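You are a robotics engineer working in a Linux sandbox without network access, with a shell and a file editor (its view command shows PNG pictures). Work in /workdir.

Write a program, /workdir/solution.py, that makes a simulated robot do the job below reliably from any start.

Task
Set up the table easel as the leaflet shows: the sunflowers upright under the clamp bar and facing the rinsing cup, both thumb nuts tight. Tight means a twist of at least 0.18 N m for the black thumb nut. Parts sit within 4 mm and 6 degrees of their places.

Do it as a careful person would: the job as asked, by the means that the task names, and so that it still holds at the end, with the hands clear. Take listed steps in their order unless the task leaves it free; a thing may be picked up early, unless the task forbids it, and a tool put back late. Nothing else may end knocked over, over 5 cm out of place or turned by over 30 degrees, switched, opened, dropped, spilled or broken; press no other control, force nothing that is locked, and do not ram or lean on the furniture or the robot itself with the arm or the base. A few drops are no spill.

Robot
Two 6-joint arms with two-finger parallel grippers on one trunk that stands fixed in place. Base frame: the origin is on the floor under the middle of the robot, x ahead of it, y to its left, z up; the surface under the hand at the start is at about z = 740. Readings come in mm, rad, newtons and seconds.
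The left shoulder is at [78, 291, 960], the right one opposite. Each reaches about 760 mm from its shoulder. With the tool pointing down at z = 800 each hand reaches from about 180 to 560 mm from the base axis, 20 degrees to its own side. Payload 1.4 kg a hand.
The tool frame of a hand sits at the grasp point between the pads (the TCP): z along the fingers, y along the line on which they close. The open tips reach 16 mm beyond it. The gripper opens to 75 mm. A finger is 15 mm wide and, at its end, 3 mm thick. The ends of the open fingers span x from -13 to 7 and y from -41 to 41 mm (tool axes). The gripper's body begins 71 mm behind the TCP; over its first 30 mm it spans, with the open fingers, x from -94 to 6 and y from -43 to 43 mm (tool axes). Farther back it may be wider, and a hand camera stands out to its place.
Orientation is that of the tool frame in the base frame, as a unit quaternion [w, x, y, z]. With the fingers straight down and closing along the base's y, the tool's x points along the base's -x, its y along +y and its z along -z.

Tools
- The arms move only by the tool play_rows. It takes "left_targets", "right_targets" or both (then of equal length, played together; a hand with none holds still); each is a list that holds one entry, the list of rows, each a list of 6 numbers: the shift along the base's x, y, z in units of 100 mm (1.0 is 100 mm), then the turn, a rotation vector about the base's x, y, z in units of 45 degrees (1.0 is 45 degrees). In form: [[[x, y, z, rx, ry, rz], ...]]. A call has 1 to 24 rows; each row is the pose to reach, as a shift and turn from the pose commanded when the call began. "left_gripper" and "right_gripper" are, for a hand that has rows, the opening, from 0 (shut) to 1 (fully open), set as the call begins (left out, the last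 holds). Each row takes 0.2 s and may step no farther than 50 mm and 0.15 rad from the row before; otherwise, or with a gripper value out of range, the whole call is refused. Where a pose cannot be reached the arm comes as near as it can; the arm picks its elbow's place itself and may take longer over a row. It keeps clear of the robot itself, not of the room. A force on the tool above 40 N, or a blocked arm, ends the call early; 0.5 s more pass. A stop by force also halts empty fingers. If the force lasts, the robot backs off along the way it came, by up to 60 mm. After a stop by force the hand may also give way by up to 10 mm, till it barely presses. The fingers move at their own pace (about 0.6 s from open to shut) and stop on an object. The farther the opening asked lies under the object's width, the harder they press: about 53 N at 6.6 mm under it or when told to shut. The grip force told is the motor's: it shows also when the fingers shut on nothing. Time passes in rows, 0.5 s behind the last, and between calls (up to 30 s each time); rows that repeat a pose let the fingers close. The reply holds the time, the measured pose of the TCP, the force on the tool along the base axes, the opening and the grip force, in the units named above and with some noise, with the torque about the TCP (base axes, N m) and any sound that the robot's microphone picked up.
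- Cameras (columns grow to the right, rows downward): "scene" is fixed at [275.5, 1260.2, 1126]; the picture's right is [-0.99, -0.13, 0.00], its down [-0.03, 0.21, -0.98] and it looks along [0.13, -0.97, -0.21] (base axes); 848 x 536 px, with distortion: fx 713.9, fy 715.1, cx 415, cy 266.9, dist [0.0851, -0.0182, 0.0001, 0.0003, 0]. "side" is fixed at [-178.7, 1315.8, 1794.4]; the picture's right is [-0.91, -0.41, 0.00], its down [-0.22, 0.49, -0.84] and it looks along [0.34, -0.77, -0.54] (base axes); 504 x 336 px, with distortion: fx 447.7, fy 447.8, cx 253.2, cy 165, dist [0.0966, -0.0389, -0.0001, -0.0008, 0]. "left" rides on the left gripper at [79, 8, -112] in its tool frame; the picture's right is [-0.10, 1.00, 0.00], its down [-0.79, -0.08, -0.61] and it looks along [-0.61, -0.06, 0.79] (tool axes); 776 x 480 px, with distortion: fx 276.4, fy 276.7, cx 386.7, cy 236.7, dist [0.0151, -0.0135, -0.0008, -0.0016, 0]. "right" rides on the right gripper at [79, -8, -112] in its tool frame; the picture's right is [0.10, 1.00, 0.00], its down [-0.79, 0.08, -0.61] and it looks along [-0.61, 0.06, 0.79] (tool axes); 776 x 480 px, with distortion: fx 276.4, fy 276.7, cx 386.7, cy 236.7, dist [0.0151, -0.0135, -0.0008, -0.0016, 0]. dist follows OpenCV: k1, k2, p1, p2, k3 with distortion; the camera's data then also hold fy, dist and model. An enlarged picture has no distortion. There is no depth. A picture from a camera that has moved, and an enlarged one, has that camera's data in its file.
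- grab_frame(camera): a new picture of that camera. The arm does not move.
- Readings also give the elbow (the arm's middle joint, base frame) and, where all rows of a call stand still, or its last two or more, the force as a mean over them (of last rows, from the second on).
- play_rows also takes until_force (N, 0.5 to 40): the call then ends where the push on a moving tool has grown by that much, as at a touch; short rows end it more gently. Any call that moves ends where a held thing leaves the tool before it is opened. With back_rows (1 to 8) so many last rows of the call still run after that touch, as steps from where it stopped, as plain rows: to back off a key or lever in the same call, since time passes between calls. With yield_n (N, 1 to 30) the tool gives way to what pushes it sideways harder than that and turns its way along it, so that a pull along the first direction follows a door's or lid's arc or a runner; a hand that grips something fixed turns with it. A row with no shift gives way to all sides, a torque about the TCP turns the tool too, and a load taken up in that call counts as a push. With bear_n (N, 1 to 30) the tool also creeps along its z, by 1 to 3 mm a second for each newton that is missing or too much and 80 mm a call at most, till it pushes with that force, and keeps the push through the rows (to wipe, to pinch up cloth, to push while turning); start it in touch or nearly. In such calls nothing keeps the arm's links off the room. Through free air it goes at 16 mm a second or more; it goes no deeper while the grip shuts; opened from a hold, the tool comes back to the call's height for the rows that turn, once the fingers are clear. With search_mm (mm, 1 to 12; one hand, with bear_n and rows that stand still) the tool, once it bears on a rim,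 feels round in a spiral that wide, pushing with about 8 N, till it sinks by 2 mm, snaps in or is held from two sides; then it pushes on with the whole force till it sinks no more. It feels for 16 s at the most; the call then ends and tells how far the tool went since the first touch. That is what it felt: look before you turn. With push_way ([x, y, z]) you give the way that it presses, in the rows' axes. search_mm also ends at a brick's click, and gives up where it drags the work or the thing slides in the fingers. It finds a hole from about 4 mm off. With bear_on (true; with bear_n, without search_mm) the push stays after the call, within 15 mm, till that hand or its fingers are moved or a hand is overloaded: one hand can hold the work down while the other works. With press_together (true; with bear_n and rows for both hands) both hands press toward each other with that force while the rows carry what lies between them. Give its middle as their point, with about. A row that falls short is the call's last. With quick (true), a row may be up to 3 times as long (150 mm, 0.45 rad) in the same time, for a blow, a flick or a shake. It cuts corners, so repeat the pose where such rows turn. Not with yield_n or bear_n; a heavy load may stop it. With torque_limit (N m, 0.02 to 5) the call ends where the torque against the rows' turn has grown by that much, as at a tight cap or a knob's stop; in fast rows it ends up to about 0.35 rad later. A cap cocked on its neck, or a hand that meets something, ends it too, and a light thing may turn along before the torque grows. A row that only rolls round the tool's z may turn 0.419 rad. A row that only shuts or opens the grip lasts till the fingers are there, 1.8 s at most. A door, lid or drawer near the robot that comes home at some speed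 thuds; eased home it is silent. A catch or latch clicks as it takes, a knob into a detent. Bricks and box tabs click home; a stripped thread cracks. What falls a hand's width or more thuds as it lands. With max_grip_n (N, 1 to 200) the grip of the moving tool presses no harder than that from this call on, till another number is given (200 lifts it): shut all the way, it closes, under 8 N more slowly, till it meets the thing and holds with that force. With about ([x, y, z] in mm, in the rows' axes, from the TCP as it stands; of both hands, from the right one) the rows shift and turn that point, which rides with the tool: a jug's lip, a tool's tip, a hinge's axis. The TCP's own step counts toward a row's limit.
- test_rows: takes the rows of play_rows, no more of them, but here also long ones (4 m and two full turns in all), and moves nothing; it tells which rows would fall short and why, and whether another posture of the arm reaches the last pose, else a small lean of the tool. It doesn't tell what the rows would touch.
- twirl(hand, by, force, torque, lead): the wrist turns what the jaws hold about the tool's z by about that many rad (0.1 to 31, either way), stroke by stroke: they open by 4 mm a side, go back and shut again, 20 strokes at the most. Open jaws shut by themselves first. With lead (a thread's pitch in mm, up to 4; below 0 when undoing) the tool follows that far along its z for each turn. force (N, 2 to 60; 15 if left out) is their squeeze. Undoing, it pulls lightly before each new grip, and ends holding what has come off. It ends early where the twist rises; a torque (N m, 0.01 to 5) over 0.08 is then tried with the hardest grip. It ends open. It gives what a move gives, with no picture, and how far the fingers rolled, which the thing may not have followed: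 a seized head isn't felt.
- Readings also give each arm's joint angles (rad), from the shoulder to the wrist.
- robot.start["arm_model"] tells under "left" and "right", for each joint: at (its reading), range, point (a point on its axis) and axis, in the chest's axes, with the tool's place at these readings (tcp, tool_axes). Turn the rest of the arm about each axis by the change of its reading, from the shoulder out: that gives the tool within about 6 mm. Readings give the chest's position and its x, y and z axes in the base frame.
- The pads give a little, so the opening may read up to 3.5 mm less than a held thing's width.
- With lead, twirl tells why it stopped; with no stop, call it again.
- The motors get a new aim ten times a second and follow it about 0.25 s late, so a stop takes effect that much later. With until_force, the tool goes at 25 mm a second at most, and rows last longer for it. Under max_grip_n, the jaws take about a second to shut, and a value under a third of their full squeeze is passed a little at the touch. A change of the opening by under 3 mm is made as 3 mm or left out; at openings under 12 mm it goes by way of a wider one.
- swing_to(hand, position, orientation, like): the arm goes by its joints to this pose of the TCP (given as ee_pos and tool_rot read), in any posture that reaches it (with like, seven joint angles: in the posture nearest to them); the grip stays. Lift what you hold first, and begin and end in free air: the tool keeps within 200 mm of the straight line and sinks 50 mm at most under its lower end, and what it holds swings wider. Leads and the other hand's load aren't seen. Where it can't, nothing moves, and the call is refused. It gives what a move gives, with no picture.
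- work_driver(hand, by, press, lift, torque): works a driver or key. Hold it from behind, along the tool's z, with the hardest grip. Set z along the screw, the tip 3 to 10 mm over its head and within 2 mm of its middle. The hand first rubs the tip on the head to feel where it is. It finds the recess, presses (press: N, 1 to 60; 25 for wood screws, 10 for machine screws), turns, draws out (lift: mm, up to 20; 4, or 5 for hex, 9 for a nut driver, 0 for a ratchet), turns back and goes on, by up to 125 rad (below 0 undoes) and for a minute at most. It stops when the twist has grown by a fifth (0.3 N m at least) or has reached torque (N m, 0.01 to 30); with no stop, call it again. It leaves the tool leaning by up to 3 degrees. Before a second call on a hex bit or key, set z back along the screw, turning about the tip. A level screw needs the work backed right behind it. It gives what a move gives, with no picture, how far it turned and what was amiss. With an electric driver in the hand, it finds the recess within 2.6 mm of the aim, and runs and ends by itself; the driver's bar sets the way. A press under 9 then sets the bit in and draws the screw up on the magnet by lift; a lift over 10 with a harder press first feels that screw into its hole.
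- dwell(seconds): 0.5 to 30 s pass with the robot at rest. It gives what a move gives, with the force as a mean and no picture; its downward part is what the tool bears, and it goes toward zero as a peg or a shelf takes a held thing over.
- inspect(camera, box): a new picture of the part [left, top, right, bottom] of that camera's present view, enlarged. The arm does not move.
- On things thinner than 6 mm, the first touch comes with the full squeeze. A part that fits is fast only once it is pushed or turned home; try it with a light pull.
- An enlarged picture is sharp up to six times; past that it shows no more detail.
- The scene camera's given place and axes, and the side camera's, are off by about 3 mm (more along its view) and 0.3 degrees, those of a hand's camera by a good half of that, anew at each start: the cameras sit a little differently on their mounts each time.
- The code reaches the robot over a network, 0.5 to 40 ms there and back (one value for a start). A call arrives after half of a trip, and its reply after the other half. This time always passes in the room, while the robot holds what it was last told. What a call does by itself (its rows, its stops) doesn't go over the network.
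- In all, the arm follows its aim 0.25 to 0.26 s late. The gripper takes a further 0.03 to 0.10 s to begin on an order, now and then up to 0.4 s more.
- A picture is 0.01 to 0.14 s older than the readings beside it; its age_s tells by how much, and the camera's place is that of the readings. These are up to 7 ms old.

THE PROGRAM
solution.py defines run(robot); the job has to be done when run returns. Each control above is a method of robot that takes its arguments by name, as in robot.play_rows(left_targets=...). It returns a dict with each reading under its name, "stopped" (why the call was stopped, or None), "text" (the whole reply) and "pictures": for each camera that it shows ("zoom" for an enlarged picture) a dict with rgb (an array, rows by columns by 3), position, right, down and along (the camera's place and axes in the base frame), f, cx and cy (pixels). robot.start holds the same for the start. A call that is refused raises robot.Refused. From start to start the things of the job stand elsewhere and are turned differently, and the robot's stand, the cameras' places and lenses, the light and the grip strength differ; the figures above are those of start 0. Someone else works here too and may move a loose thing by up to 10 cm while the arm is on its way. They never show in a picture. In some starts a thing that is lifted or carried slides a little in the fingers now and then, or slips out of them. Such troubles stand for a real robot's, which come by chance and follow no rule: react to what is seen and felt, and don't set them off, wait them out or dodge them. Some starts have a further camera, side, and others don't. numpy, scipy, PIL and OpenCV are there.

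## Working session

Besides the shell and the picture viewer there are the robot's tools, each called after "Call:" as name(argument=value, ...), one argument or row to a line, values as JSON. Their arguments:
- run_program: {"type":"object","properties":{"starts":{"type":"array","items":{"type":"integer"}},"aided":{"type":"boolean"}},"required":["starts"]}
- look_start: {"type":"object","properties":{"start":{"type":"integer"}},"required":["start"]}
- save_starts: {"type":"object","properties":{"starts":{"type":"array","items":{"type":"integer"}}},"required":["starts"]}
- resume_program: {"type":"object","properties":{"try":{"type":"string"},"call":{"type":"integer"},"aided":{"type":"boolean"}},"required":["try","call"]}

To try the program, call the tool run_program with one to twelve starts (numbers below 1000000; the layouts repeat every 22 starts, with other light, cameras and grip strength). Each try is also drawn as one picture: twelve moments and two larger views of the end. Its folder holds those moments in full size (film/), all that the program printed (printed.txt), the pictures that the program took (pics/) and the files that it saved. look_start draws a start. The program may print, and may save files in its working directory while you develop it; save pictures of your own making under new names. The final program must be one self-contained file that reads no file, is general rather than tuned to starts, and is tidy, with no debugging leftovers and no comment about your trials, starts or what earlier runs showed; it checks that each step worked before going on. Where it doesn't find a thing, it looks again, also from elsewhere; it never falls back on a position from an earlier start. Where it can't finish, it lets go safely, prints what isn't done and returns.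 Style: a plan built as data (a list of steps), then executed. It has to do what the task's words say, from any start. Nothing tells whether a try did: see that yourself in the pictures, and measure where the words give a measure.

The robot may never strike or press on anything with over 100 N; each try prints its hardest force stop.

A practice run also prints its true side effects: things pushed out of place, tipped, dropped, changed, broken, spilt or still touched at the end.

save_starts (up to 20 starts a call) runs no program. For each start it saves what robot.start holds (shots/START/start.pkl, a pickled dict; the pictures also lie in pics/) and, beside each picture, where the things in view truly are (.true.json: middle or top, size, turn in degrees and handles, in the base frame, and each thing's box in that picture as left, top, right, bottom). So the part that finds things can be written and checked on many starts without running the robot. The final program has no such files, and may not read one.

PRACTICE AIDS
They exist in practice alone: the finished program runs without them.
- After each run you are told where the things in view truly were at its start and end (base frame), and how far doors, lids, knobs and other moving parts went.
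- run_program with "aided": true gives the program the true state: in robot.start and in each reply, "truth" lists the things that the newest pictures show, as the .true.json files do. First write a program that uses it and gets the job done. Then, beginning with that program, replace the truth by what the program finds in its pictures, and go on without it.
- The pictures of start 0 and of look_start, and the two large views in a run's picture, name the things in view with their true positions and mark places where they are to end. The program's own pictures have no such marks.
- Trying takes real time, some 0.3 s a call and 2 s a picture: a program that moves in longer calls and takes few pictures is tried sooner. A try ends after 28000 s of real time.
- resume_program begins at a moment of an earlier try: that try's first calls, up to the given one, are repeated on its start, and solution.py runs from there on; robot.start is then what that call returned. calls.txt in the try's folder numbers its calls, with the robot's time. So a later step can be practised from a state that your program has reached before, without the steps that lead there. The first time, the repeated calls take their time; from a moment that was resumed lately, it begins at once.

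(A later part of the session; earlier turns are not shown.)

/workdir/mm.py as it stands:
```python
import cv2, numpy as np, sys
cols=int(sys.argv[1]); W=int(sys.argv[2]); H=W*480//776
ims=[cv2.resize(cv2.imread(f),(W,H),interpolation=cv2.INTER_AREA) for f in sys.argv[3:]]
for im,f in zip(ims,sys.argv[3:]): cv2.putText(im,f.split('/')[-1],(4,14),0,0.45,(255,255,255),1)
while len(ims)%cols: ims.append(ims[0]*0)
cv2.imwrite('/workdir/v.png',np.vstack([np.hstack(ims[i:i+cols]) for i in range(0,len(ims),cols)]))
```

```bash
cd /workdir; cat src/f_rig.py src/e_space.py; sed -n 20,56p runs/023_start21/calls.txt | cut -c1-260
```

```text
# ---------------------------------------------------------------- moving and looking

ROW_SHIFT, ROW_TURN, ROWS = 49.0, 0.147, 24
FRICTION = np.array([0.2, 0.75, 0.65, 0.55, 0.5, 0.4]) * DEG
FLEX, ASTRAY = 0.08, 9.0 * DEG
STIFFNESS = np.array([70.0, 70.0, 60.0, 18.0, 22.0, 14.0]) * 1000


class Setback(Exception):
    """Something did not work out."""


class Drive:
    """Keeps, for one arm, the commanded pose and how far each joint trails its command."""

    def __init__(self, hand, q):
        self.hand, self.aim = hand, forward(hand, q)
        self.way, self.wanted = np.zeros(6), q
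        self.lead = np.column_stack([np.zeros(6), FRICTION])
        self.spread = np.array([np.diag([0.5 * DEG, 0.2 * DEG]) ** 2] * 6)

    def command(self, path, way):
        """The commanded poses that drag the joints along a path, and the ways in which they last move."""
        if slack(path).min() < min(slack(path[0]), 0.0) - 0.02:
            raise Setback(f"the {self.hand} arm cannot reach so far")
        commands, last = [], path[0].copy()
        way = way.copy()
        for q in path[1:]:
            moving = np.abs(q - last) > 0.02 * DEG
            way[moving], last[moving] = np.sign(q - last)[moving], q[moving]
            commands.append(q + self.lead[:, 0] + way * self.lead[:, 1])
        return forward(self.hand, np.clip(commands, Q_LOW + 0.002, Q_HIGH - 0.002)), way

    def learn(self, before, q):
        trail, travel = inverse(self.hand, self.aim) - q, min(np.linalg.norm(q - before), 1.0)
        for k in np.flatnonzero(self.way):
            self.spread[k] += np.diag([0.3 * DEG, 0.1 * DEG]) ** 2 * (travel + 0.03)
            h = np.array([1.0, self.way[k]])
            gain = self.spread[k] @ h / (h @ self.spread[k] @ h + (0.18 * DEG) ** 2)
            self.lead[k] += gain * (trail[k] - h @ self.lead[k])
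            self.spread[k] -= np.outer(gain, h @ self.spread[k])
        self.lead[:, 1] = np.clip(self.lead[:, 1], 0.5 * FRICTION, 2.0 * FRICTION)

    def reset(self, q):
        """After a stop the command is only known to lie near the arm."""
        self.aim, self.way = forward(self.hand, q), np.zeros(6)
        self.lead[:, 0] = 0.0
        self.spread[:, 0, 0] += (0.7 * DEG) ** 2


class Rig:
    def __init__(self, robot, world):
        self.robot, self.world, self.reply = robot, world, robot.start
        self.drives = {hand: Drive(hand, world.q[hand]) for hand in SIDE}

    def read(self, reply):
        self.reply = reply
        for hand in SIDE:
            q = joints_of(hand, reply[hand + "_joint angles"])
            points, axes, T = chain(hand, q)
            J = np.cross(axes, T[:3, 3] - points).T
            self.world.moved(hand, q + J.T @ np.linalg.solve(J @ J.T + 4000 * np.eye(3), reply[hand + "_ee_pos"] - T[:3, 3]))
            self.world.opening[hand] = reply[hand + "_width"]
        return reply.get("stopped")

    def play(self, hand, poses, opening=None, **options):
        """Send commanded poses as rows; tells why the robot stopped early, if it did."""
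        drive, steps = self.drives[hand], []
        for A, B in zip([drive.aim, *poses], poses):
            d, r = gap(A, B)
            n = int(max(np.linalg.norm(d) / ROW_SHIFT, np.linalg.norm(r) / ROW_TURN)) + 1
            steps += [between(A, B, k / n) for k in range(1, n + 1)]
        self.world.flexed(hand, np.zeros(6))
        if opening is not None:
            options[hand + "_gripper"] = float(np.clip(opening / 75.0, 0.0, 1.0))
        for first in range(0, len(steps), ROWS):
            rows = [np.r_[d / 100, r / (45 * DEG)].tolist() for d, r in (gap(drive.aim, T) for T in steps[first:first + ROWS])]
            try:
                stopped = self.read(self.robot.play_rows(**{hand + "_targets": [rows]}, **options))
            except self.robot.Refused as refusal:
                raise Setback(f"a move was refused: {refusal}") from None
            drive.aim = steps[first:first + ROWS][-1]
            if not stopped and np.abs(inverse(hand, drive.aim) - self.world.q[hand]).max() > ASTRAY:
                stopped = "it fell short of its aim"
            if stopped:
                drive.reset(self.world.q[hand])
                return stopped
        return None

    def follow(self, hand, postures, pace=1.0, **options):
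        """Move through the postures, at a share of the top speed and gently at both ends."""
        drive, before = self.drives[hand], self.world.q[hand]
        corners = [before, *postures]
        fine = np.vstack([before] + [np.linspace(a, b, int(np.abs(b - a).max() / 0.02) + 2)[1:]
                                     for a, b in zip(corners, corners[1:])])
        T = forward(hand, fine)
        turns = np.arccos(np.clip(((T[1:, :3, :3] * T[:-1, :3, :3]).sum((1, 2)) - 1) / 2, -1, 1))
        shifts = np.linalg.norm(np.diff(T[:, :3, 3], axis=0), axis=1)
        length = np.r_[0.0, np.cumsum(np.maximum(shifts / 42.0, turns / 0.125) + 1e-9)] / pace
        count = int(length[-1] + 1.9) if length[-1] > 0.3 else 1
        speeds = np.minimum(np.minimum(np.arange(count) + 1.0, count - np.arange(count) - 0.4) / 2, 1.0)
        times = np.r_[0.0, np.cumsum(speeds)] / speeds.sum() * length[-1]
        path = np.column_stack([np.interp(times, length, column) for column in fine.T])
        poses, drive.way = drive.command(path, drive.way)
        stopped = self.play(hand, poses, **options)
        if not stopped:
            drive.learn(before, self.world.q[hand])
        return stopped

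    def slide(self, hand, *targets, pace=0.6, **options):
        """Move the tool on straight lines through true poses."""
        poses = []
        for A, B in zip([self.world.tool(hand), *targets], targets):
            d, r = gap(A, B)
            n = int(max(np.linalg.norm(d) / 12.0, np.linalg.norm(r) / 0.06)) + 1
            poses += [between(A, B, k / n) for k in range(1, n + 1)]
        return self.follow(hand, self.world.joints(hand, np.array(poses)), pace, **options)

    def settle(self, hand, T, point, shift=0.4, turn=0.4, tries=5):
        """Bring the tool to a pose so that a point fixed to it is within `shift` mm sideways; tells how far off it is."""
        for attempt in range(tries + 1):
            now = self.world.tool(hand)
            miss = apply(now @ inv(T), point) - point
            off = max(np.linalg.norm(miss * (1, 1, 0.4)), np.linalg.norm(gap(now, T)[1]) / DEG * shift / turn)
            if off < shift or attempt == tries or self.slide(hand, T, pace=0.3):
                return off

    def bear(self, hand, poses, point, force, **options):
        """Move through true poses in touch with something, pushing at a point with a force besides."""
        drive, q = self.drives[hand], self.world.q[hand]
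        points, axes, _ = chain(hand, q)
        strain = np.cross(axes, point - points) @ force / STIFFNESS
        path = np.vstack([q, self.world.joints(hand, np.array(poses)) + strain])
        commands, drive.way = drive.command(path, drive.way)
        stopped = self.play(hand, commands, **options)
        self.world.flexed(hand, FLEX * (self.world.q[hand] - path[-1]))
        return stopped

    def grip(self, hand, opening, rows=1, **options):
        return self.play(hand, [self.drives[hand].aim] * rows, opening, **options)

    def picture(self, camera, box=None):
        if box is None:
            picture = self.robot.grab_frame(camera=camera)["pictures"][camera]
        else:
            picture = self.robot.inspect(camera=camera, box=box)["pictures"]["zoom"]
        return View(picture)
# ---------------------------------------------------------------- room to move

CRUISE, DICE = 20.0, np.random.default_rng(0)
JOINT_COST = np.array([1.6, 1.4, 1.2, 0.9, 0.9, 0.7])


class Space:
    """What one arm, with this opening and this load, has to keep clear of.

    `load` is a list of (shape, pose in the tool's frame); `scene` maps parts to their poses.
    """

    def __init__(self, world, hand, opening, load=(), scene=None, alone=False, trunk=True):
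        self.world, self.hand, self.load = world, hand, list(load)
        if scene is None:
            scene = {part: world.place(part) for part in world.present() if world.carrier(part) != hand}
        skin = hand_skin(opening)
        self.own = len(skin)
        self.points = np.vstack([skin] + [apply(local, shape.skin) for shape, local in load])
        self.spare = np.zeros(len(self.points))
        self.spare[:self.own] = np.clip(-0.07 * skin[:, 2], 0.0, 7.0)
        self.centre = (self.points.min(0) + self.points.max(0)) / 2
        self.radius = np.linalg.norm(self.points - self.centre, axis=1).max() + 40.0
        self.bodies = [(solid, inv(T), 8.0 if part.kind == "leaflet" else 0.0)
                       for part, T in scene.items() for solid in part.shape.solids]
        self.bodies += [(solid, np.eye(4), 5.0) for solid in TRUNK + SURROUNDINGS if trunk]
        self.other = None if alone else world.balls(OTHER[hand])

    def hand_clearance(self, T):
        """The least gap (mm, 40 at most) between the hand or its load and the things around, for an array of poses."""
        P, centre = apply(T, self.points), apply(T, self.centre[None])[:, 0]
        gaps = np.minimum((P[..., 2] - self.spare).min(1) - TABLE, 40.0)
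        for solid, back, extra in self.bodies:
            near = solid.distance(apply(back, centre)) < self.radius
            if near.any():
                distances = solid.distance(apply(back, P[near])) - self.spare - extra
                gaps[near] = np.minimum(gaps[near], distances.min(1))
        return gaps

    def clearance(self, q):
        """The same for the whole arm, for an array of postures."""
        T = self.world.tool(self.hand, q)
        P = apply(T, self.points)
        balls, radii = self.world.balls(self.hand, q, palm=False)
        gaps = np.minimum(self.hand_clearance(T), (balls[..., 2] - radii).min(1) - 8.0 - TABLE)
        for solid, back, extra in self.bodies:
            gaps = np.minimum(gaps, (solid.distance(apply(back, balls[:, 3:])) - radii[3:]).min(1) - 6.0 - extra)
        gaps = np.minimum(gaps, self.gap_to_balls(P[:, :self.own:3], balls[:, :5], radii[:5]) + 5.0)
        if self.load:
            gaps = np.minimum(gaps, self.gap_to_balls(P[:, self.own::2], balls[:, :12], radii[:12]))
        if self.other is not None:
            gaps = np.minimum(gaps, self.gap_to_other(q))
        return gaps

    def gap_to_other(self, q):
        centres, sizes = self.other
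        balls, radii = self.world.balls(self.hand, q, palm=False)
        links = (np.linalg.norm(balls[:, :, None] - centres, axis=-1) - radii[:, None] - sizes).min((1, 2))
        return np.minimum(links, self.gap_to_balls(apply(self.world.tool(self.hand, q), self.points[::2]), centres[None], sizes)) - 8.0

    @staticmethod
    def gap_to_balls(P, centres, radii):
        squares = (P * P).sum(-1)[..., None] - 2 * P @ centres.swapaxes(1, 2) + (centres * centres).sum(-1)[:, None]
        return (np.sqrt(np.maximum(squares.min(1), 0.0)) - radii).min(1)

    def route(self, start, goal, tries=500):
        """Postures that lead from start to goal by free straight stretches in joint space, or None."""
        ends = np.array([start, goal])
        tight = np.minimum(self.clearance(ends), CRUISE) - 2.0
        narrow = min(slack(ends).min() - 0.01, 0.03)

        def free(a, b):
            """The postures on the way from a to b, as far as it is free, and whether that is all the way."""
            q = np.linspace(a, b, int(span(b - a) / 0.06) + 3)
            need = np.minimum((tight + 35.0 * span(q[:, None] - ends)).min(1), CRUISE)
            for first in range(1, len(q), 5):
                some = slice(first, first + 5)
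                blocked = (self.clearance(q[some]) < need[some]) | (slack(q[some]) < narrow)
                if blocked.any():
                    return q[:first + blocked.argmax()], False
            return q, True

        def grow(tree, target):
            """A tree holds ways from one end; lengthen the one that ends nearest to the target."""
            way = tree[span(np.array([way[-1] for way in tree]) - target).argmin()]
            q, arrived = free(way[-1], target)
            tree += [way + [posture] for posture in q[1:][::-1][0 if arrived else 1::5][::-1]]
            return way + [target] if arrived else None

        if free(start, goal)[1]:
            return [start, goal]
        trees = [[[start]], [[goal]]]
        for k in range(tries):
            tree, count = trees[k % 2], len(trees[k % 2])
            grow(tree, self.near(tree[DICE.integers(count)][-1]))
            rest = len(tree) > count and grow(trees[1 - k % 2], tree[-1][-1])
            if rest:
                way = tree[-1] + rest[-2::-1]
                return straightened(way[::-1] if k % 2 else way, lambda a, b: free(a, b)[1])
        return None

    def near(self, q):
        """A posture to try from q: by the joints, or with the tool shifted (mostly up and back) and turned about the vertical."""
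        if DICE.random() < 0.35:
            return np.clip(q + DICE.normal(0, 0.6, 6) / JOINT_COST, Q_LOW, Q_HIGH)
        T = forward(self.hand, q)
        shift = DICE.normal(50 * EZ - 40 * T[:3, 2], 70) * DICE.uniform(0.4, 1.6)
        return inverse(self.hand, shifted(turned(T, DICE.normal(0, 0.5) * DICE.random() * EZ, T[:3, 3]), shift))


def span(step):
    return np.linalg.norm(step * JOINT_COST, axis=-1)


def straightened(way, free):
    """The way without needless corners, and with those that stay drawn in."""
    for _ in range(3):
        short, done = [way[0]], 0
        for k in range(1, len(way)):
            if k > done:
                done = next((j for j in range(len(way) - 1, k, -1) if free(short[-1], way[j])), k)
                short.append(way[done])
        way = short
        for k in range(1, len(way) - 1):
            corner = way[k] + DICE.uniform(0.2, 0.5) * ((way[k - 1] + way[k + 1]) / 2 - way[k])
            if free(way[k - 1], corner) and free(corner, way[k + 1]):
                way[k] = corner
    return way
20 16.1 s grab_frame
21 16.1 s grab_frame
22 47.6 s play_rows
23 47.6 s inspect
24 47.8 s inspect
25 49.0 s play_rows
26 49.0 s inspect
27 50.2 s play_rows
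28 50.9 s play_rows
29 51.9 s play_rows
30 53.4 s play_rows
31 53.4 s inspect
32 53.5 s inspect
33 55.8 s play_rows
34 58.1 s play_rows
35 59.6 s play_rows
36 59.6 s inspect
37 59.7 s inspect
38 60.9 s play_rows
39 61.9 s play_rows
40 62.8 s play_rows
41 63.7 s play_rows
42 64.7 s play_rows
43 65.6 s play_rows
44 66.5 s play_rows
45 67.4 s play_rows
46 68.3 s play_rows
47 69.3 s play_rows
48 70.3 s play_rows
49 71.2 s play_rows
50 72.2 s play_rows
51 72.9 s play_rows
52 73.8 s play_rows
53 75.3 s play_rows
54 75.3 s inspect
55 75.5 s inspect
56 76.0 s grab_frame
```

```bash
cd /workdir; ls runs/023_start21 | tr '\n' ' '; python3 mm.py 3 620 runs/023_start21/o003[0-9].jpg runs/023_start21/o005[3-5].jpg
```

```text
calls.txt case0055.pkl film film.png log.txt o0004.jpg o0005.jpg o0006.jpg o0007.jpg o0008.jpg o0009.jpg o0010.jpg o0011.jpg o0012.jpg o0013.jpg o0014.jpg o0015.jpg o0021.jpg o0023.jpg o0024.jpg o0026.jpg o0031.jpg o0032.jpg o0036.jpg o0037.jpg o0054.jpg o0055.jpg o0055_0.jpg o0055_1.jpg o0059.jpg o0060.jpg o0069.jpg o0078.jpg o0079.jpg o0082.jpg o0083.jpg o0085.jpg o0093.jpg o0094.jpg o0097.jpg o0098.jpg o0100.jpg o0108.jpg o0109.jpg pics printed.txt solution.py step00.pkl step01.pkl 
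```

View /workdir/v.png

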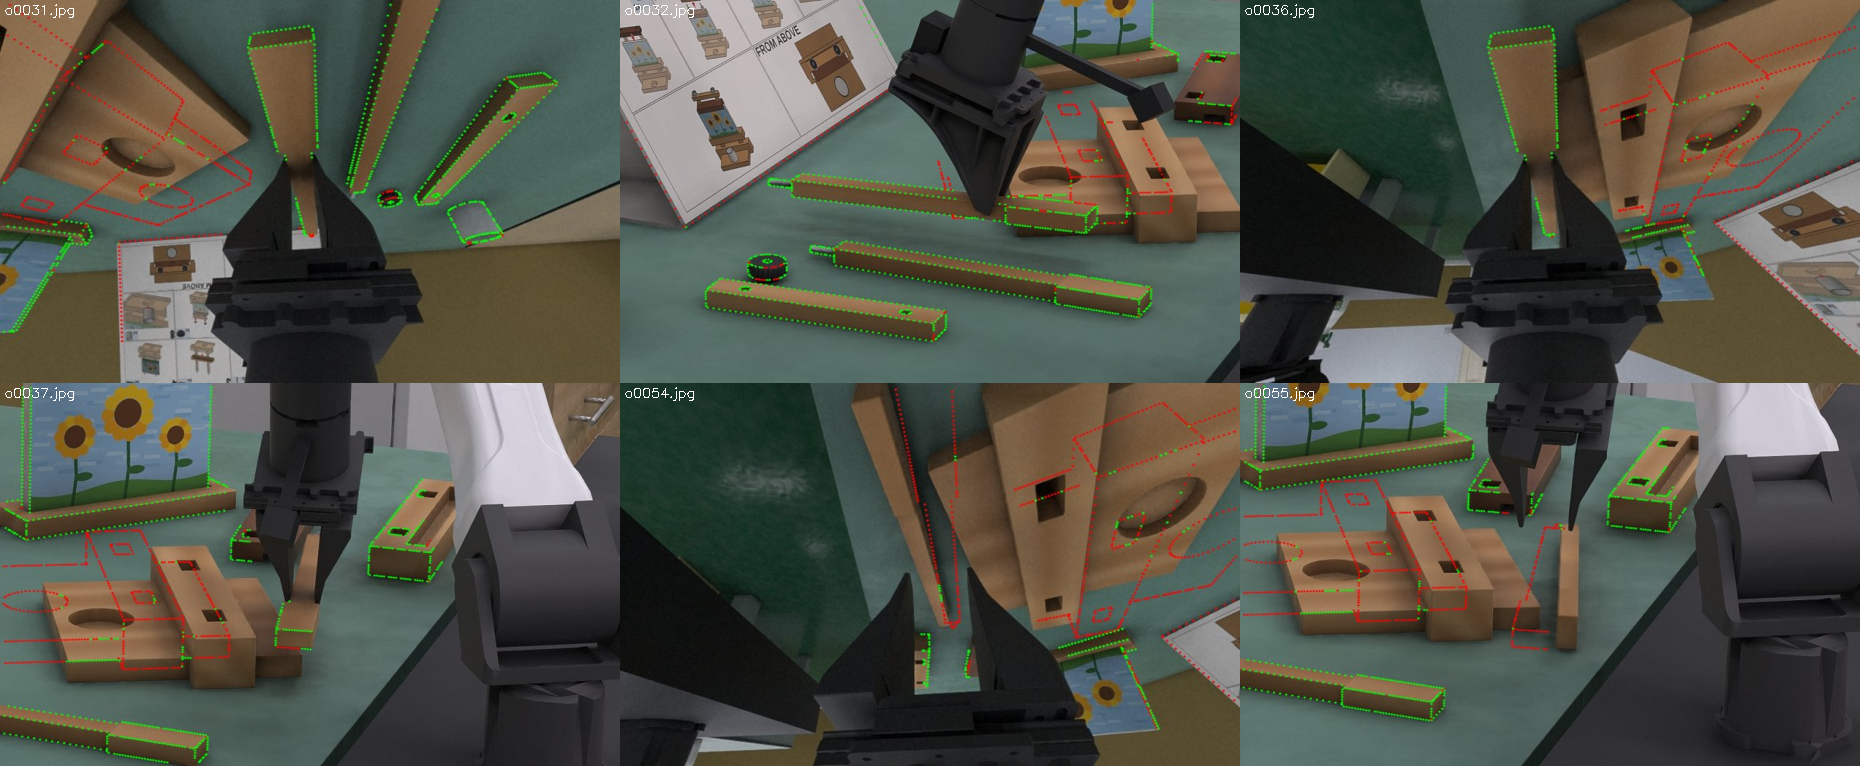

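```bash
cd /workdir; cat src/i_sight.py src/i_tfind.py
```

```text
# ---------------------------------------------------------------- keeping an eye on the parts

Verdict = namedtuple("Verdict", "best found clear")


def tally(fits):
    """The numbers of edges that were found and that were expected."""
    return sum(fit.found * fit.expected for fit in fits), sum(fit.expected for fit in fits)


def verdict(parts, results):
    """How well pictures back some parts: the best share of their edges, their number, and whether they fix them every way."""
    pictures = [[result[part.name] for part in parts if part.name in result] for result in results]
    fits = [fit for some in pictures for fit in some]
    if not fits:
        return Verdict(1.0, 0.0, True)
    found, expected = tally(fits)
    hit, whole = sum(fit.support for fit in fits) + np.diag(doubt(1.0, 1.0) ** -2)
    weakest = np.linalg.eigvals(np.linalg.solve(whole, hit)).real.min()
    return Verdict(max(np.divide(*tally(some)) for some in pictures if some), found, found > 0.78 * expected and weakest > 0.3)


def around(point, radius):
    return np.asarray(point) + radius * np.vstack([np.eye(3), -np.eye(3)])


def aimed(eyes, target):
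    """Camera poses [eye, roll] that show the target above the fingers."""
    along = unit(target - eyes)
    right = unit(np.cross(along, EZ) + 1e-6)
    C = np.tile(np.eye(4), (len(eyes), 1, 1))
    C[:, :3] = np.stack([right, np.cross(along, right), along, eyes], -1)
    rolls = [pose(R=rot(EZ * roll) @ rot(EY * pan) @ rot(-EX * dip))
             for roll in np.arange(12) * math.pi / 6 for pan, dip in ((0, 0.25), (0, 0.5), (0.5, 0.25), (-0.5, 0.25))]
    return C[:, None] @ np.array(rolls)


class Eyes:
    def __init__(self, rig):
        self.rig, self.world = rig, rig.world
        self.fixed = [camera for camera in ("scene", "side") if camera in self.world.lens]
        self.views = []

    def preview(self, camera, points, parts, q=None):
        """The box to enlarge around the points, and the edges of the parts that it should show."""
        world, lens = self.world, self.world.lens[camera]
        C = world.camera(camera) if q is None else world.tool(camera, q) @ world.mount[camera]
        box = lens.box(apply(inv(C), points))
        if box is None:
            return None, []
        view, screens = lens.enlarged(box), world.screens(camera, q)
        return box, [Edges(view, C, part.shape, world.place(part), besides(screens, part)) for part in parts]

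    def watch(self, parts, cameras, points=None):
        """Look at the parts and refine their poses; returns those that should have shown and did not."""
        world, before, fits = self.world, self.world.remember(), []
        self.views = []
        if points is None:
            points = np.vstack([around(apply(world.place(p), p.shape.middle), p.shape.radius + 25) for p in parts])
        for camera in cameras:
            box, edges = self.preview(camera, points, [p for part in parts for p in world.assembly(part)])
            if any(len(e) >= 14 for e in edges):
                self.views.append((self.rig.picture(camera, box), camera))
                fits.append(world.see(*self.views[-1]))
        verdicts = self.reconsider(parts, [verdict(world.assembly(part), fits) for part in parts], before)
        return [part for part, v in zip(parts, verdicts) if v.best < SEEN]

    def reconsider(self, parts, verdicts, before):
        """Go through the last pictures again, with more leeway for the parts that they do not clearly back."""
        world = self.world
        for size in (4.0, 10.0):
            doubtful = [(part, v) for part, v in zip(parts, verdicts) if not v.clear]
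            if not doubtful:
                break
            kept = world.remember()
            world.recall(before)
            for part, _ in doubtful:
                self.widen(part, size)
            order = np.argsort(-sum(np.array(self.backing(part)) for part, _ in doubtful))
            fits = [world.see(*self.views[k]) for k in order]
            second = [verdict(world.assembly(part), fits) for part in parts]
            if sum(v.found for v in second) > sum(v.found for v in verdicts) + sum(2.0 + 0.05 * v.found for _, v in doubtful):
                verdicts = second
            else:
                world.recall(kept)
        return verdicts

    def widen(self, part, size):
        """Allow that a part has moved by about `size` in the ways that are open to it."""
        world = self.world
        if isinstance(part.parent, str):
            world.loosen(part, doubt((size, 0.3, size), (0.5, 1.5 * size, 0.5)), world.tool(part.parent) @ pose(PAD))
        elif part.parent:
            world.loosen(part, doubt((size if part.kind == "canvas" else 0.3, 0.3, size), (1.0, 1.0, 0.3)))
            self.widen(part.parent, size / 2)
        else:
            world.sway(size / 8 * (part.kind == "foot"))
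            world.loosen(part, doubt((size, size, 0), (0, 0, size / 2)), pose(apply(world.place(part), part.shape.middle)))

    def backing(self, part):
        """For each of the last pictures: how many of the part's edges it shows, if it shows most of them."""
        pictures = [[self.world.fit(view, camera, p)[1] for p in self.world.assembly(part)] for view, camera in self.views]
        return [tally([fit for fit in fits if fit and fit.found > 0.7])[0] for fits in pictures]

    def accept(self, part):
        """Refine a part from the last pictures, the clearest first, if they back its pose."""
        backing = self.backing(part)
        if max(backing, default=0.0) < 5:
            return False
        for k in np.argsort(backing)[::-1]:
            self.world.see(*self.views[k], [part])
        return True

    def information(self, camera, points, held, bases, q=None):
        """What a picture would tell of the held part's pose against the bases', about the middle of the points."""
        doubts, edges = [], self.preview(camera, points, [held] + bases, q)[1]
        for group in (slice(0, 1), slice(1, None)):
            H = np.diag(doubt(10.0, 10.0) ** -2)
            for part, e in list(zip([held] + bases, edges))[group]:
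                lever = apply(self.world.place(part), part.shape.middle) - points.mean(0)
                G = np.hstack([e.gradient[:, :3], e.gradient[:, 3:] + np.cross(lever, e.gradient[:, :3])])
                H = H + G.T @ (G * (e.share / e.noise ** 2)[:, None])
            doubts.append(np.linalg.inv(H))
        return np.linalg.inv(sum(doubts) + np.diag(doubt(0.1, 0.05) ** 2))

    def viewpoints(self, hand, target, distances, heights, keep_clear=()):
        """Postures, the easiest for each place, in which a hand's camera faces a target."""
        world = self.world
        eyes = np.array([target + d * np.array([math.cos(a) * math.cos(e), math.sin(a) * math.cos(e), math.sin(e)])
                         for d in distances for e in np.array(heights) * DEG for a in np.arange(18) * math.pi / 9])
        q = world.joints(hand, aimed(eyes, target) @ inv(world.mount[hand]))
        scores = np.minimum(slack(q), 0.25) - 0.02 * np.linalg.norm((q - world.q[hand]) * JOINT_COST, axis=-1)
        q = q[np.arange(len(q))[:, None], np.argsort(-scores, axis=1)[:, :3]].reshape(-1, 6)
        space = Space(world, hand, world.opening[hand])
        covers = [space.other] + [world.balls(OTHER[hand], posture) for posture in keep_clear]
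        space.other = tuple(np.concatenate(column) for column in zip(*covers))
        good = slack(q) > 0.08
        if good.any():
            good[good] = space.clearance(q[good]) > 28
        good = good.reshape(-1, 3)
        return q.reshape(-1, 3, 6)[good.any(1), good.argmax(1)[good.any(1)]]

    def best_viewpoints(self, hand, points, held, bases, keep_clear):
        """Postures for the free hand from which it sees best how the held part stands to the bases."""
        q = self.viewpoints(hand, points.mean(0), (230, 330), (0, 20, 45), keep_clear)
        known = sum(self.information(camera, points, held, bases) for camera in self.fixed + [OTHER[hand]]) / 2
        weights = np.array([1.0, 1.0, 0.3, 600.0, 600.0, 0.0 if held.kind in ("nut", "cup") else 3000.0])
        q = q[::1 + len(q) // 40]
        errors = [np.diag(np.linalg.inv(known + self.information(hand, points, held, bases, posture))) @ weights for posture in q]
        return q[np.argsort(errors)[:3]]
# ---------------------------------------------------------------- finding the parts

MAP_CELL, MAP_CORNER, MAP_SIZE = 3.0, np.array([150.0, -690.0]), (460, 290)
ROUGH = np.diag(doubt((6.0, 6.0, 5.0), (2.5, 2.5, 3.0)) ** 2)
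CANVAS_RISE = 6.0
Guess = namedtuple("Guess", "score backing pose outline picture")


def map_points(level):
    y, x = np.indices(MAP_SIZE) * MAP_CELL
    return np.dstack([x + MAP_CORNER[0], y + MAP_CORNER[1], np.full(MAP_SIZE, TABLE + level)])


class Outline:
    """The footprint of a part that rests on the table in one way."""

    def __init__(self, kind, turn):
        shape, rest = SHAPES[kind], pose(R=rot(turn))
        bodies = [apply(rest, solid.corners) for solid in shape.solids[:2 if kind == "post" else None]]
        lo, hi = np.vstack(bodies).min(0), np.vstack(bodies).max(0)
        shift, top = -np.r_[(lo + hi)[:2] / 2, lo[2]], hi[2] - lo[2]
        self.rest, self.bodies = shifted(rest, shift), [corners + shift for corners in bodies]
        self.paint = dict(nut="black", cup="grey").get(kind, "wood")
        self.levels = (1, PLATE_TOP) if kind == "foot" else (0.3 * top, top - 1)
        upright = kind in ("nut", "cup") and abs(rest[2, 2]) > 0.9
        self.headings = np.arange(0, 1 if upright else 360 if kind == "foot" else 180, 5) * DEG
        self.flips = (0.0,) if upright or kind in ("foot", "head", "block") else (0.0, math.pi)
        self.half = int(np.linalg.norm(np.vstack(self.bodies)[:, :2], axis=1).max() / MAP_CELL) + 6

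    def template(self, heading):
        inside = np.zeros((2 * self.half + 1,) * 2, np.uint8)
        for corners in self.bodies:
            cells = (corners @ rot(EZ * heading).T)[:, :2] / MAP_CELL + self.half
            cv2.fillConvexPoly(inside, cv2.convexHull(np.rint(cells * 16).astype(np.int32)), 1, shift=4)
        ring = (cv2.distanceTransform(1 - inside, cv2.DIST_L2, 3) < 4.2) & (inside == 0)
        return (inside / inside.sum() - ring / ring.sum()).astype(np.float32)

    def scores(self, picture, mask):
        """A map for each heading: up to 1 for the paint within the outline, and 1 for its lack around it."""
        column = np.min([picture.mapped(mask, level) for level in self.levels], axis=0)
        for heading in self.headings:
            yield cv2.filter2D(column, -1, self.template(heading), borderType=cv2.BORDER_CONSTANT)


class Face:
    """The same for a standing part that is known by one flat face, given by its lower and upper middles."""

    headings, flips = np.arange(0, 360, 5) * DEG, (0.0,)

    def __init__(self, paint, half, low, high, front=-1, rise=0.0):
        self.paint, self.front, self.rest = paint, front, pose(rise * EZ)
        low, high = np.array(low) + rise * EZ, np.array(high) + rise * EZ
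        step, across = 9.0 * unit(high - low), np.linspace(9.0 - half, half - 9.0, 5)
        inside, outside = [(x, 1 / 15) for x in across], [(x, -1 / 16) for x in across]
        sides = [(x, -1 / 16) for x in (-half - 9.0, half + 9.0)]
        self.rows = [(low - step, outside), (high + step, outside)]
        self.rows += [(middle, inside + sides) for middle in (low + step, (low + high) / 2, high - step)]

    def scores(self, picture, mask):
        rim, sight = 100, picture.world.camera(picture.camera)[:3, 3] - map_points(0.0)
        levels = [np.pad(picture.mapped(mask, middle[2]), rim) for middle, _ in self.rows]
        for heading in self.headings:
            total, R = np.zeros(MAP_SIZE, np.float32), rot(EZ * heading)
            for level, (middle, points) in zip(levels, self.rows):
                for x, weight in points:
                    i, j = np.rint((R @ (middle + x * EX))[:2] / MAP_CELL).astype(int) + rim
                    total += weight * level[j:j + MAP_SIZE[0], i:i + MAP_SIZE[1]]
            yield total * (sight @ R[:, 1] * self.front > -60.0)


def build_outlines():
    """For each kind: how it is laid out, and then how else it may look or lie after a fall."""
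    up, over, left, right = 0 * EX, math.pi * EX, -math.pi / 2 * EX, math.pi / 2 * EX
    turns = dict(foot=[up], post=[left, math.pi / 2 * EY], ledge=[up, over, left, right], clamp=[up, over, left, right],
                 head=[up, over, left], nut=[up, over], cup=[up, over, left], block=[up])
    return dict({kind: [Outline(kind, turn) for turn in some] for kind, some in turns.items()},
                leaflet=[Face("paper", 210.0, (0, 0, 2.0), (0, 152, 264.0))],
                canvas=[Face("sky", 90.0, (0, -7.5, 22), (0, -7.5, 130), -1, CANVAS_RISE),
                        Face("paper", 90.0, (0, 7.5, 12), (0, 7.5, 130), 1, CANVAS_RISE)])


OUTLINES = build_outlines()


def blobs(mask, least, convex=True):
    """The outlines of a mask's patches of at least so many pixels, the largest first."""
    contours = cv2.findContours(mask.astype(np.uint8), cv2.RETR_EXTERNAL, cv2.CHAIN_APPROX_SIMPLE)[0]
    contours = [c for c in sorted(contours, key=cv2.contourArea, reverse=True) if cv2.contourArea(c) >= least]
    return [cv2.convexHull(c) for c in contours] if convex else contours


def filled(outlines, size):
    mask = np.zeros(size, np.uint8)
    for outline in outlines:
        cv2.fillPoly(mask, [outline], 1)
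    return mask


class Picture:
    """A view's colours, sorted into kinds of paint and laid out as maps of the table."""

    def __init__(self, world, view, camera):
        self.world, self.view, self.camera = world, view, camera
        rgb = view.smooth + 6.0
        tones = np.dstack([np.log(rgb[..., 0] / rgb[..., 1]), np.log(rgb[..., 2] / rgb[..., 1]), np.log(rgb.mean(-1))])
        samples = self.mapped(tones, 0.0)[60:-60, 50:150].reshape(-1, 3)
        samples = samples[samples[:, 0] < -0.1]
        table = np.median(samples, axis=0) if len(samples) > 200 else np.array([-0.23, -0.13, 4.7])
        red, blue, light = np.moveaxis(tones - table, -1, 0)
        coloured, wood = (np.hypot(red, blue) - 0.1) / 0.05, (red - blue - 0.4) / 0.12
        grey, sky = np.minimum(coloured, -wood), (blue - red > 0.06) & (light > -0.3)
        paper, sky = (cv2.morphologyEx(mask.astype(np.uint8), cv2.MORPH_CLOSE, np.ones((5, 5), np.uint8))
                      for mask in ((grey > 0) & (light > -0.15) & ~sky, sky))
        paints = dict(wood=wood, grey=grey, black=np.minimum(-wood, (-0.42 - light) / 0.12),
                      table=np.minimum(-coloured, (light + 0.35) / 0.1), sky=2.0 * filled(blobs(sky, 60), red.shape) - 1,
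                      paper=2.0 * filled(blobs(paper, 400, convex=False), red.shape) - 1)
        self.paints = {name: np.clip(mask, -1, 1).astype(np.float32) for name, mask in paints.items()}

    def mapped(self, image, level):
        """An image as it falls on the level plane at this height over the table; 0 where it shows nothing."""
        P = apply(inv(self.world.camera(self.camera)), map_points(level).reshape(-1, 3))
        uv = np.where(self.view.shows(P)[:, None], self.view.project(P), -9.0).astype(np.float32).reshape(MAP_SIZE + (2,))
        return cv2.remap(image, uv[..., 0], uv[..., 1], cv2.INTER_LINEAR)

    def table(self):
        """Map cells at the rim of the largest patch of bare table."""
        bare = cv2.erode((self.mapped(self.paints["table"], 0.0) > 0).astype(np.uint8), np.ones((5, 5), np.uint8))
        return blobs(bare, 1500)[:1]

    def uncovered(self):
        """Where the picture shows neither the robot nor a part that is known already."""
        free, back = np.ones(self.view.rgb.shape[:2], np.uint8), inv(self.world.camera(self.camera))
        for owner, bodies in self.world.screens(self.camera).items():
            for solid, T, grow in bodies if getattr(owner, "kind", None) != "block" else ():
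                P = apply(back @ T, solid.corners * (grow if solid is BALL else 1.0))
                if (P[:, 2] > 5).sum() > 2:
                    cv2.fillConvexPoly(free, cv2.convexHull(self.view.project(P[P[:, 2] > 5]).astype(np.int32)), 0)
        return cv2.erode(free, np.ones((3, 3), np.uint8))

    def ratings(self, outline):
        """For each map cell: the outline's best score there, and at which heading."""
        best, headings = np.zeros(MAP_SIZE, np.float32), np.zeros(MAP_SIZE)
        for heading, scores in zip(outline.headings, outline.scores(self, self.paints[outline.paint] * self.uncovered())):
            headings[scores > best] = heading
            np.maximum(best, scores, out=best)
        return best, headings


def guesses(outline, pictures, table):
    """The best spots for an outline in each picture, with the backing that the other pictures give them."""
    ratings, found = [picture.ratings(outline) for picture in pictures], []
    for picture, (scores, headings) in zip(pictures, ratings):
        left = scores * table
        for _ in range(3):
            j, i = np.unravel_index(left.argmax(), MAP_SIZE)
            near = [other[max(j - 5, 0):j + 6, max(i - 5, 0):i + 6].max() for other, _ in ratings if other is not scores]
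            if left[j, i] > 0.6:
                T = flat_pose(*(MAP_CORNER + MAP_CELL * np.array([i, j])), headings[j, i])
                found.append(Guess(float(left[j, i]), sum(max(score - 0.8, 0.0) for score in near), T, outline, picture))
            left[max(j - 10, 0):j + 11, max(i - 10, 0):i + 11] = 0.0
    return found


class Finder:
    def __init__(self, rig):
        self.rig, self.world, self.patches = rig, rig.world, []

    def scan(self, cameras, fallen=False):
        """Take pictures and look in them for every part whose place is not known."""
        world, views = self.world, [(self.rig.picture(camera), camera) for camera in cameras]
        fits = [world.see(view, camera) for view, camera in views]
        for part in world.present():
            some = [fit[part.name] for fit in fits if part.name in fit]
            if part.parent is None and some and max(fit.found for fit in some) < 0.4 and max(fit.expected for fit in some) > 12:
                part.sure = False
        pictures = [Picture(world, view, camera) for view, camera in views]
        self.patches += [patch for picture in pictures for patch in picture.table()]
        table = filled([cv2.convexHull(np.vstack(self.patches))] if self.patches else [], MAP_SIZE)
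        for part in world.parts.values():
            hidden_block = part.kind == "block" and not world.parts["canvas"].sure
            if not (part.sure or world.carrier(part) or hidden_block) and self.find(part, pictures, OUTLINES[part.kind][:None if fallen else 1], table):
                found = [part] + self.under(part)
                for view, camera in views:
                    world.see(view, camera, found)

    def under(self, part):
        """The canvas stands on its block."""
        block = self.world.parts["block"]
        if part.kind != "canvas":
            return []
        self.world.put(block, None, flat_pose(*part.local[:2, 3], yaw_of(part.local)), doubt((8, 4, 0.05), (0.02, 0.02, 2)))
        return [block]

    def trials(self, part, guess, view):
        """Fits of a guess's possible poses to a view, the best first, each as (share found, pose)."""
        world, camera = self.world, guess.picture.camera
        bodies, results = besides(world.screens(camera), part), []
        for flip in guess.outline.flips:
            T = guess.pose @ flat_pose(0, 0, flip, 0) @ guess.outline.rest
            fit = align(view, world.camera(camera), part.shape, T, self.leeway(part), bodies + self.stand(part, T))
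            results.append((fit.found * fit.expected / (fit.expected + 1.0) if fit else 0.0, T))
        return sorted(results, key=lambda result: -result[0])

    @staticmethod
    def leeway(part):
        return ROUGH * dict(leaflet=6, canvas=2).get(part.kind, 1)

    @staticmethod
    def stand(part, T):
        return [(SHAPES["block"].solids[0], shifted(T, -CANVAS_RISE * EZ), 0.0)] if part.kind == "canvas" else []

    def find(self, part, pictures, outlines, table):
        """Try the likeliest spots for a part, each in an enlarged picture."""
        world, spots = self.world, [guess for outline in outlines for guess in guesses(outline, pictures, table)]
        spots = sorted(spots, key=lambda guess: -guess.score - 0.5 * guess.backing)[:3 + 2 * len(outlines)]
        ranks = [self.trials(part, guess, guess.picture.view)[0][0] + 0.4 * guess.score + 0.1 * guess.backing for guess in spots]
        for k in np.argsort(ranks)[::-1][:3]:
            guess, camera = spots[k], spots[k].picture.camera
            corners = apply(inv(world.camera(camera)) @ guess.pose @ guess.outline.rest,
                            part.shape.middle + (part.shape.corners - part.shape.middle) * (1 + 25 / part.shape.radius))
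            box = world.lens[camera].box(corners)
            if ranks[k] < 0.9 or box is None:
                continue
            view = self.rig.picture(camera, box)
            alike = [g for g in spots if g.picture is guess.picture and np.linalg.norm((g.pose - guess.pose)[:3, 3]) < 20]
            found, T = max((trial for g in alike for trial in self.trials(part, g, view)), key=lambda trial: trial[0])
            if found > (0.5 if part.kind == "leaflet" else 0.64) and found + 0.4 * guess.score + 0.1 * guess.backing > 1.2:
                self.adopt(part, T, view, camera)
                return True
        return False

    def adopt(self, part, T, view, camera):
        world = self.world
        world.put(part, None, T, doubt((0.02, 0.02, 0.3), (2.0, 0.1, 0.02)) if part.kind == "canvas" else doubt(0.05, 0.02))
        world.loosen(part, doubt((25, 25, 0), (0, 0, 6)), pose(apply(T, part.shape.middle)))
        J, fit = world.fit(view, camera, part, {**world.screens(camera), "stand": self.stand(part, T)}, self.leeway(part))
        if fit:
            world.take_in(part, J, fit)
```

```bash
cd /workdir; cat src/d_world.py; grep "     see " runs/023_start21/log.txt | sed -n 10,22p | cut -c1-200
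```

```text
# ---------------------------------------------------------------- what is known of the scene

SEEN = 0.62
PIVOT = np.array([400.0, 0.0, 850.0])
PLAY = np.array([0.12, 0.05, 0.02, 0.03, 0.10, 0.06]) * DEG
WOBBLE = np.array([0.07, 0.07, 0.07, 0.16, 0.13, 0.09]) * DEG
# An arm's errors: joint offsets, their slopes, passing errors, base shift and tilt, camera shift and tilt.
OFFSET, SLOPE, PASSING, BASE, MOUNT = (slice(6 * k, 6 * k + 6) for k in range(5))
ARM_DOUBT = np.r_[np.array([1.2, 0.8, 0.8, 2.0, 2.0, 2.0]) * DEG, np.array([0.2, 0.3, 0.2, 0.3, 0.45, 0.15]) * DEG, WOBBLE,
                  6.0, 6.0, 5.0, 0.4 * DEG, 0.7 * DEG, 1e-5, 1.5, 1.5, 2.2, np.full(3, 0.2 * DEG)]
CAMERA_DOUBT = np.r_[3.0, 3.0, 5.0, np.full(3, 0.3 * DEG)]
PARTS = dict(foot="foot", leaflet="leaflet", canvas="canvas", block="block", ledge="ledge", post1="post", post2="post",
             clamp="clamp", head="head", cup="cup", nut1="nut", nut2="nut")


def doubt(shift, turn):
    """Standard deviations of a pose: millimetres along and degrees about three axes."""
    return np.r_[np.ones(3) * shift, np.ones(3) * turn * DEG]


def carry(T, point=(0, 0, 0)):
    """Maps a small shift and turn in a frame's own axes, about a point of it, to one about PIVOT in base axes."""
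    R = T[:3, :3]
    return np.block([[R, skew(apply(T, point) - PIVOT) @ R], [np.zeros((3, 3)), R]])


def nudge(T, x, point=(0, 0, 0)):
    R, point = rot(x[3:]), np.asarray(point, float)
    return T @ pose(x[:3] + point - R @ point, R)


def besides(screens, part):
    return [body for owner, bodies in screens.items() if owner is not part for body in bodies]


class Part:
    def __init__(self, name, kind, first):
        self.name, self.kind, self.shape = name, kind, SHAPES[kind]
        self.at = slice(first, first + 6)
        self.parent = self.local = self.rest = self.last = None
        self.sure = self.fitted = False

    @property
    def known(self):
        return self.local is not None


class World:
    """A Kalman filter over the arms' errors, the cameras' errors and the poses of the parts."""

    def __init__(self, start):
        self.arm = {"left": 0, "right": 30}
        self.fixed = {"scene": slice(60, 66), "side": slice(66, 72)}
        self.parts = {name: Part(name, kind, 72 + 6 * k) for k, (name, kind) in enumerate(PARTS.items())}
        self.x = np.zeros(72 + 6 * len(PARTS))
        self.P = np.diag(np.r_[ARM_DOUBT, ARM_DOUBT, CAMERA_DOUBT, CAMERA_DOUBT, np.ones(6 * len(PARTS))] ** 2)
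        self.lens = {name: View(picture) for name, picture in start["pictures"].items()}
        self.q, self.play, self.mount, self.opening = {}, {}, {}, {}
        self.flex = {hand: np.zeros(6) for hand in SIDE}
        for hand in SIDE:
            self.errors(hand)[OFFSET][1], self.errors(hand)[BASE][4] = 0.6 * DEG, -0.8 * DEG
            self.q[hand], self.play[hand] = joints_of(hand, start["arm_model"][hand]["at"]), np.zeros(6)
            self.mount[hand] = inv(forward(hand, self.q[hand])) @ self.lens[hand].given
            self.opening[hand] = start[hand + "_width"]

    def errors(self, hand):
        return self.x[self.arm[hand]:self.arm[hand] + 30]

    def present(self):
        return [part for part in self.parts.values() if part.known]

    def held(self, hand):
        return next((part for part in self.parts.values() if part.parent == hand), None)

    def assembly(self, part):
        """A part and the rigid parts that are fitted to it."""
        return [part] + [p for p in self.present() if p.parent is part and p.fitted and p.kind != "canvas"]

    def carrier(self, part):
        """The hand that carries a part, by itself or by what it sits on; None if it stands on the table."""
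        return self.carrier(part.parent) if isinstance(part.parent, Part) else part.parent

    # The arms

    @staticmethod
    def bends(q):
        bend = q - (0.0, 0.4, 1.5, 1.0, 0.0, 0.0)
        bend[..., 3] = np.tanh(3 * (math.pi - q[..., 1:4].sum(-1)) - 1.0)
        return bend

    def twist(self, hand, q):
        e = self.errors(hand)
        return e[OFFSET] + e[SLOPE] * self.bends(q) + e[PASSING] + self.play[hand] + self.flex[hand]

    def base(self, hand):
        return nudge(np.eye(4), self.errors(hand)[BASE], arm_base(hand))

    def tool(self, hand, q=None):
        """The tool's true pose at these joint readings."""
        q = self.q[hand] if q is None else q
        return self.base(hand) @ forward(hand, q + self.twist(hand, q))

    def joints(self, hand, T):
        """The joint readings at which the tool truly has this pose."""
        q = inverse(hand, inv(self.base(hand)) @ T)
        return q - self.twist(hand, q - self.twist(hand, q))

    def balls(self, hand, q=None, palm=True):
        """Centres and radii of balls that cover an arm."""
        q = self.q[hand] if q is None else q
        points, axes, T = chain(hand, q + self.twist(hand, q))
        centres, radii = arm_balls(points, axes)
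        if palm:
            centres, radii = np.vstack([centres, apply(T, PALM_BALLS[:, :3])]), np.r_[radii, PALM_BALLS[:, 3]]
        return apply(self.base(hand), centres), radii

    def moved(self, hand, q):
        step = q - self.q[hand]
        self.q[hand] = q
        self.play[hand] = np.clip(self.play[hand] - step, -PLAY, PLAY)
        kept = np.exp(-np.maximum(np.abs(step) - 0.0012, 0) / 0.06 - max(np.linalg.norm(step) - 0.003, 0) / 0.3)
        i = np.arange(6) + self.arm[hand] + PASSING.start
        self.x[i] *= kept
        self.P[i] *= kept[:, None]
        self.P[:, i] *= kept
        self.P[i, i] += WOBBLE ** 2 * (1 - kept ** 2)

    def flexed(self, hand, flex):
        """The links bend under a push by this much more than the joints read."""
        i = np.arange(6) + self.arm[hand] + PASSING.start
        self.P[i, i] += np.minimum(0.4 * np.abs(flex - self.flex[hand]), WOBBLE) ** 2
        self.flex[hand] = flex

    # Frames: a hand's name, a part, or None for the room

    def place(self, frame):
        if frame is None:
            return np.eye(4)
        return self.tool(frame) if isinstance(frame, str) else self.place(frame.parent) @ frame.local

    def sensitivity(self, frame):
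        if isinstance(frame, Part):
            J = self.sensitivity(frame.parent)
            J[:, frame.at] = carry(self.place(frame), frame.shape.middle)
            return J
        J = np.zeros((6, len(self.x)))
        if frame is not None:
            q, base = self.q[frame], self.base(frame)
            points, axes, _ = chain(frame, q + self.twist(frame, q))
            axes = axes @ base[:3, :3].T
            joints = np.vstack([np.cross(axes, PIVOT - apply(base, points)).T, axes.T])
            J[:, self.arm[frame]:self.arm[frame] + 24] = np.hstack(
                [joints, joints * self.bends(q), joints, carry(base, arm_base(frame))])
        return J

    def camera(self, name):
        if name in SIDE:
            return nudge(self.tool(name) @ self.mount[name], self.errors(name)[MOUNT])
        return nudge(self.lens[name].given, self.x[self.fixed[name]])

    def camera_sensitivity(self, name):
        J = self.sensitivity(name if name in SIDE else None)
        at = slice(self.arm[name] + MOUNT.start, self.arm[name] + MOUNT.stop) if name in SIDE else self.fixed[name]
        J[:, at] = carry(self.camera(name))
        return J

    def spread(self, a, b, point):
        """The covariance of frame a's pose against frame b's, about a point, in base axes."""
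        J = np.linalg.solve(carry(pose(point)), self.sensitivity(a) - self.sensitivity(b))
        return J @ self.P @ J.T

    # Changing what is known

    def remember(self):
        return self.x.copy(), self.P.copy(), [part.local for part in self.parts.values()]

    def recall(self, memory):
        self.x, self.P = memory[0].copy(), memory[1].copy()
        for part, local in zip(self.parts.values(), memory[2]):
            part.local = local

    def put(self, part, parent, local, sigma):
        part.parent, part.local, part.sure = parent, local, True
        self.P[part.at] = self.P[:, part.at] = 0.0
        self.loosen(part, sigma)

    def loosen(self, part, sigma, axes=None):
        """The part may have moved by sigma along and about the given axes (its own, if none are given)."""
        A = np.eye(6) if axes is None else np.linalg.solve(carry(self.place(part), part.shape.middle), carry(axes))
        self.P[part.at, part.at] += A @ np.diag(np.square(sigma)) @ A.T

    def sway(self, degrees):
        """Each post may have leaned by so much in its mortise, taking along all that is on it."""
        A = np.zeros((len(self.x), 2, 2))
        for part in self.present():
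            if part.parent is self.parts["foot"] and part.kind != "cup":
                x, _, z = apply(part.local, part.shape.middle) - (BEAM_TOP - MORTISE / 2) * EZ
                bar = part.kind not in ("post", "nut")
                for k, side in enumerate(np.array([-0.5, 0.5]) / POST_X):
                    share = 0.5 + side * x
                    moves = np.array([[-z * share * EY, share * EX - bar * side * z * EZ], [z * share * EX, (not bar) * share * EY]])
                    A[part.at, k] = (moves @ part.local[:3, :3]).reshape(2, 6).T
        A = A.reshape(-1, 4) * degrees * DEG
        self.P += A @ A.T

    def attach(self, part, parent):
        T = self.place(part)
        A = np.eye(len(self.x))
        A[part.at] += np.linalg.solve(carry(T, part.shape.middle), self.sensitivity(part.parent) - self.sensitivity(parent))
        self.P = A @ self.P @ A.T
        part.parent, part.local = parent, inv(self.place(parent)) @ T

    def relabel(self, part, turn):
        """Give a symmetric part another of its equivalent frames."""
        A = np.kron(np.eye(2), turn[:3, :3].T)
        part.local = part.local @ turn
        self.P[part.at] = A @ self.P[part.at]
        self.P[:, part.at] = self.P[:, part.at] @ A.T

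    def learn(self, J, information, pull):
        PJ = self.P @ J.T
        gain = PJ @ np.linalg.inv(np.eye(len(J)) + information @ J @ PJ)
        dx = gain @ pull
        self.P -= gain @ information @ PJ.T
        self.P = (self.P + self.P.T) / 2
        self.x[:72] += dx[:72]
        for part in self.present():
            part.local = nudge(part.local, dx[part.at], part.shape.middle)

    def assume(self, part, frame, local, axes, sigma):
        """Take in that a part has this pose in a frame, to within sigma along and about the given axes."""
        J = np.linalg.solve(carry(axes), self.sensitivity(part) - self.sensitivity(frame))
        D = inv(axes) @ self.place(frame) @ local @ inv(self.place(part)) @ axes
        self.learn(J, np.diag(sigma ** -2.0), np.r_[D[:3, 3], rotvec(D[:3, :3])] / sigma ** 2)

    # Pictures

    def arm_bodies(self, hand, q=None, margin=6.0, opening=None):
        q = self.q[hand] if q is None else q
        T, half = self.tool(hand, q), (self.opening[hand] if opening is None else opening) / 2
        bodies = [(FINGERS[s], T @ pose((0, s * half, 0)), margin / 3) for s in (-1, 1)]
        bodies += [(solid, T, margin) for solid in PALM]
        return bodies + [(BALL, pose(c), r) for c, r in zip(*self.balls(hand, q, palm=False))]

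    def screens(self, camera, q=None):
        """Everything that may stand in a camera's way, by owner; for a hand's camera, with that arm in posture q."""
        bodies = {part: [(solid, T, -0.6) for T in [self.place(part)] for solid in part.shape.solids]
                  for part in self.present() if part.sure}
        for hand in SIDE:
            arm = self.arm_bodies(hand, q if hand == camera else None)
            bodies[hand] = arm[:4] + arm[6:] if hand == camera else arm
        return {**bodies, None: [(CHEST, np.eye(4), 5.0)]}

    def fit(self, view, camera, part, screens=None, spread=None):
        T = self.place(part)
        J = np.linalg.solve(carry(pose(apply(T, part.shape.middle))),
                            self.sensitivity(part) - self.camera_sensitivity(camera))
        spread = J @ self.P @ J.T if spread is None else spread
        return J, align(view, self.camera(camera), part.shape, T, spread, besides(screens or self.screens(camera), part))

    def take_in(self, part, J, fit):
        floor = np.diag((doubt(1.0, 0.3) if part.kind == "leaflet" else doubt(0.08, 0.04)) ** 2)
        soften = np.linalg.inv(np.eye(6) + fit.information @ floor) * (0.3 if part.kind in ("leaflet", "canvas") else 1.0)
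        self.learn(J, soften @ fit.information, soften @ fit.pull)

    def see(self, view, camera, parts=None):
        """Refine the parts from a picture; returns the fit of each that should show in it."""
        result, screens = {}, self.screens(camera)
        for part in parts or sorted(self.present(), key=lambda p: (p.shape.wood_below < 0, -p.shape.radius)):
            J, fit = self.fit(view, camera, part, screens) if part.sure else (None, None)
            if fit is None:
                continue
            result[part.name] = fit
            if fit.found > SEEN:
                self.take_in(part, J, fit)
                if np.abs(fit.error[:3]).max() > 1.0:
                    screens = self.screens(camera)
        return result
     see 6 right leaflet:0.92
     see 6 scene leaflet:0.93
     see 6 side leaflet:1.00
     see 7 left canvas:0.92 block:0.85
     see 7 right canvas:1.00 block:0.91
     see 7 scene block:0.93
     see 7 side canvas:0.87 block:0.52
     see 8 left 
     see 8 right ledge:0.99
     see 8 scene ledge:0.68
     see 8 side ledge:0.66
     see 9 left post1:0.90
     see 9 right post1:0.92
```

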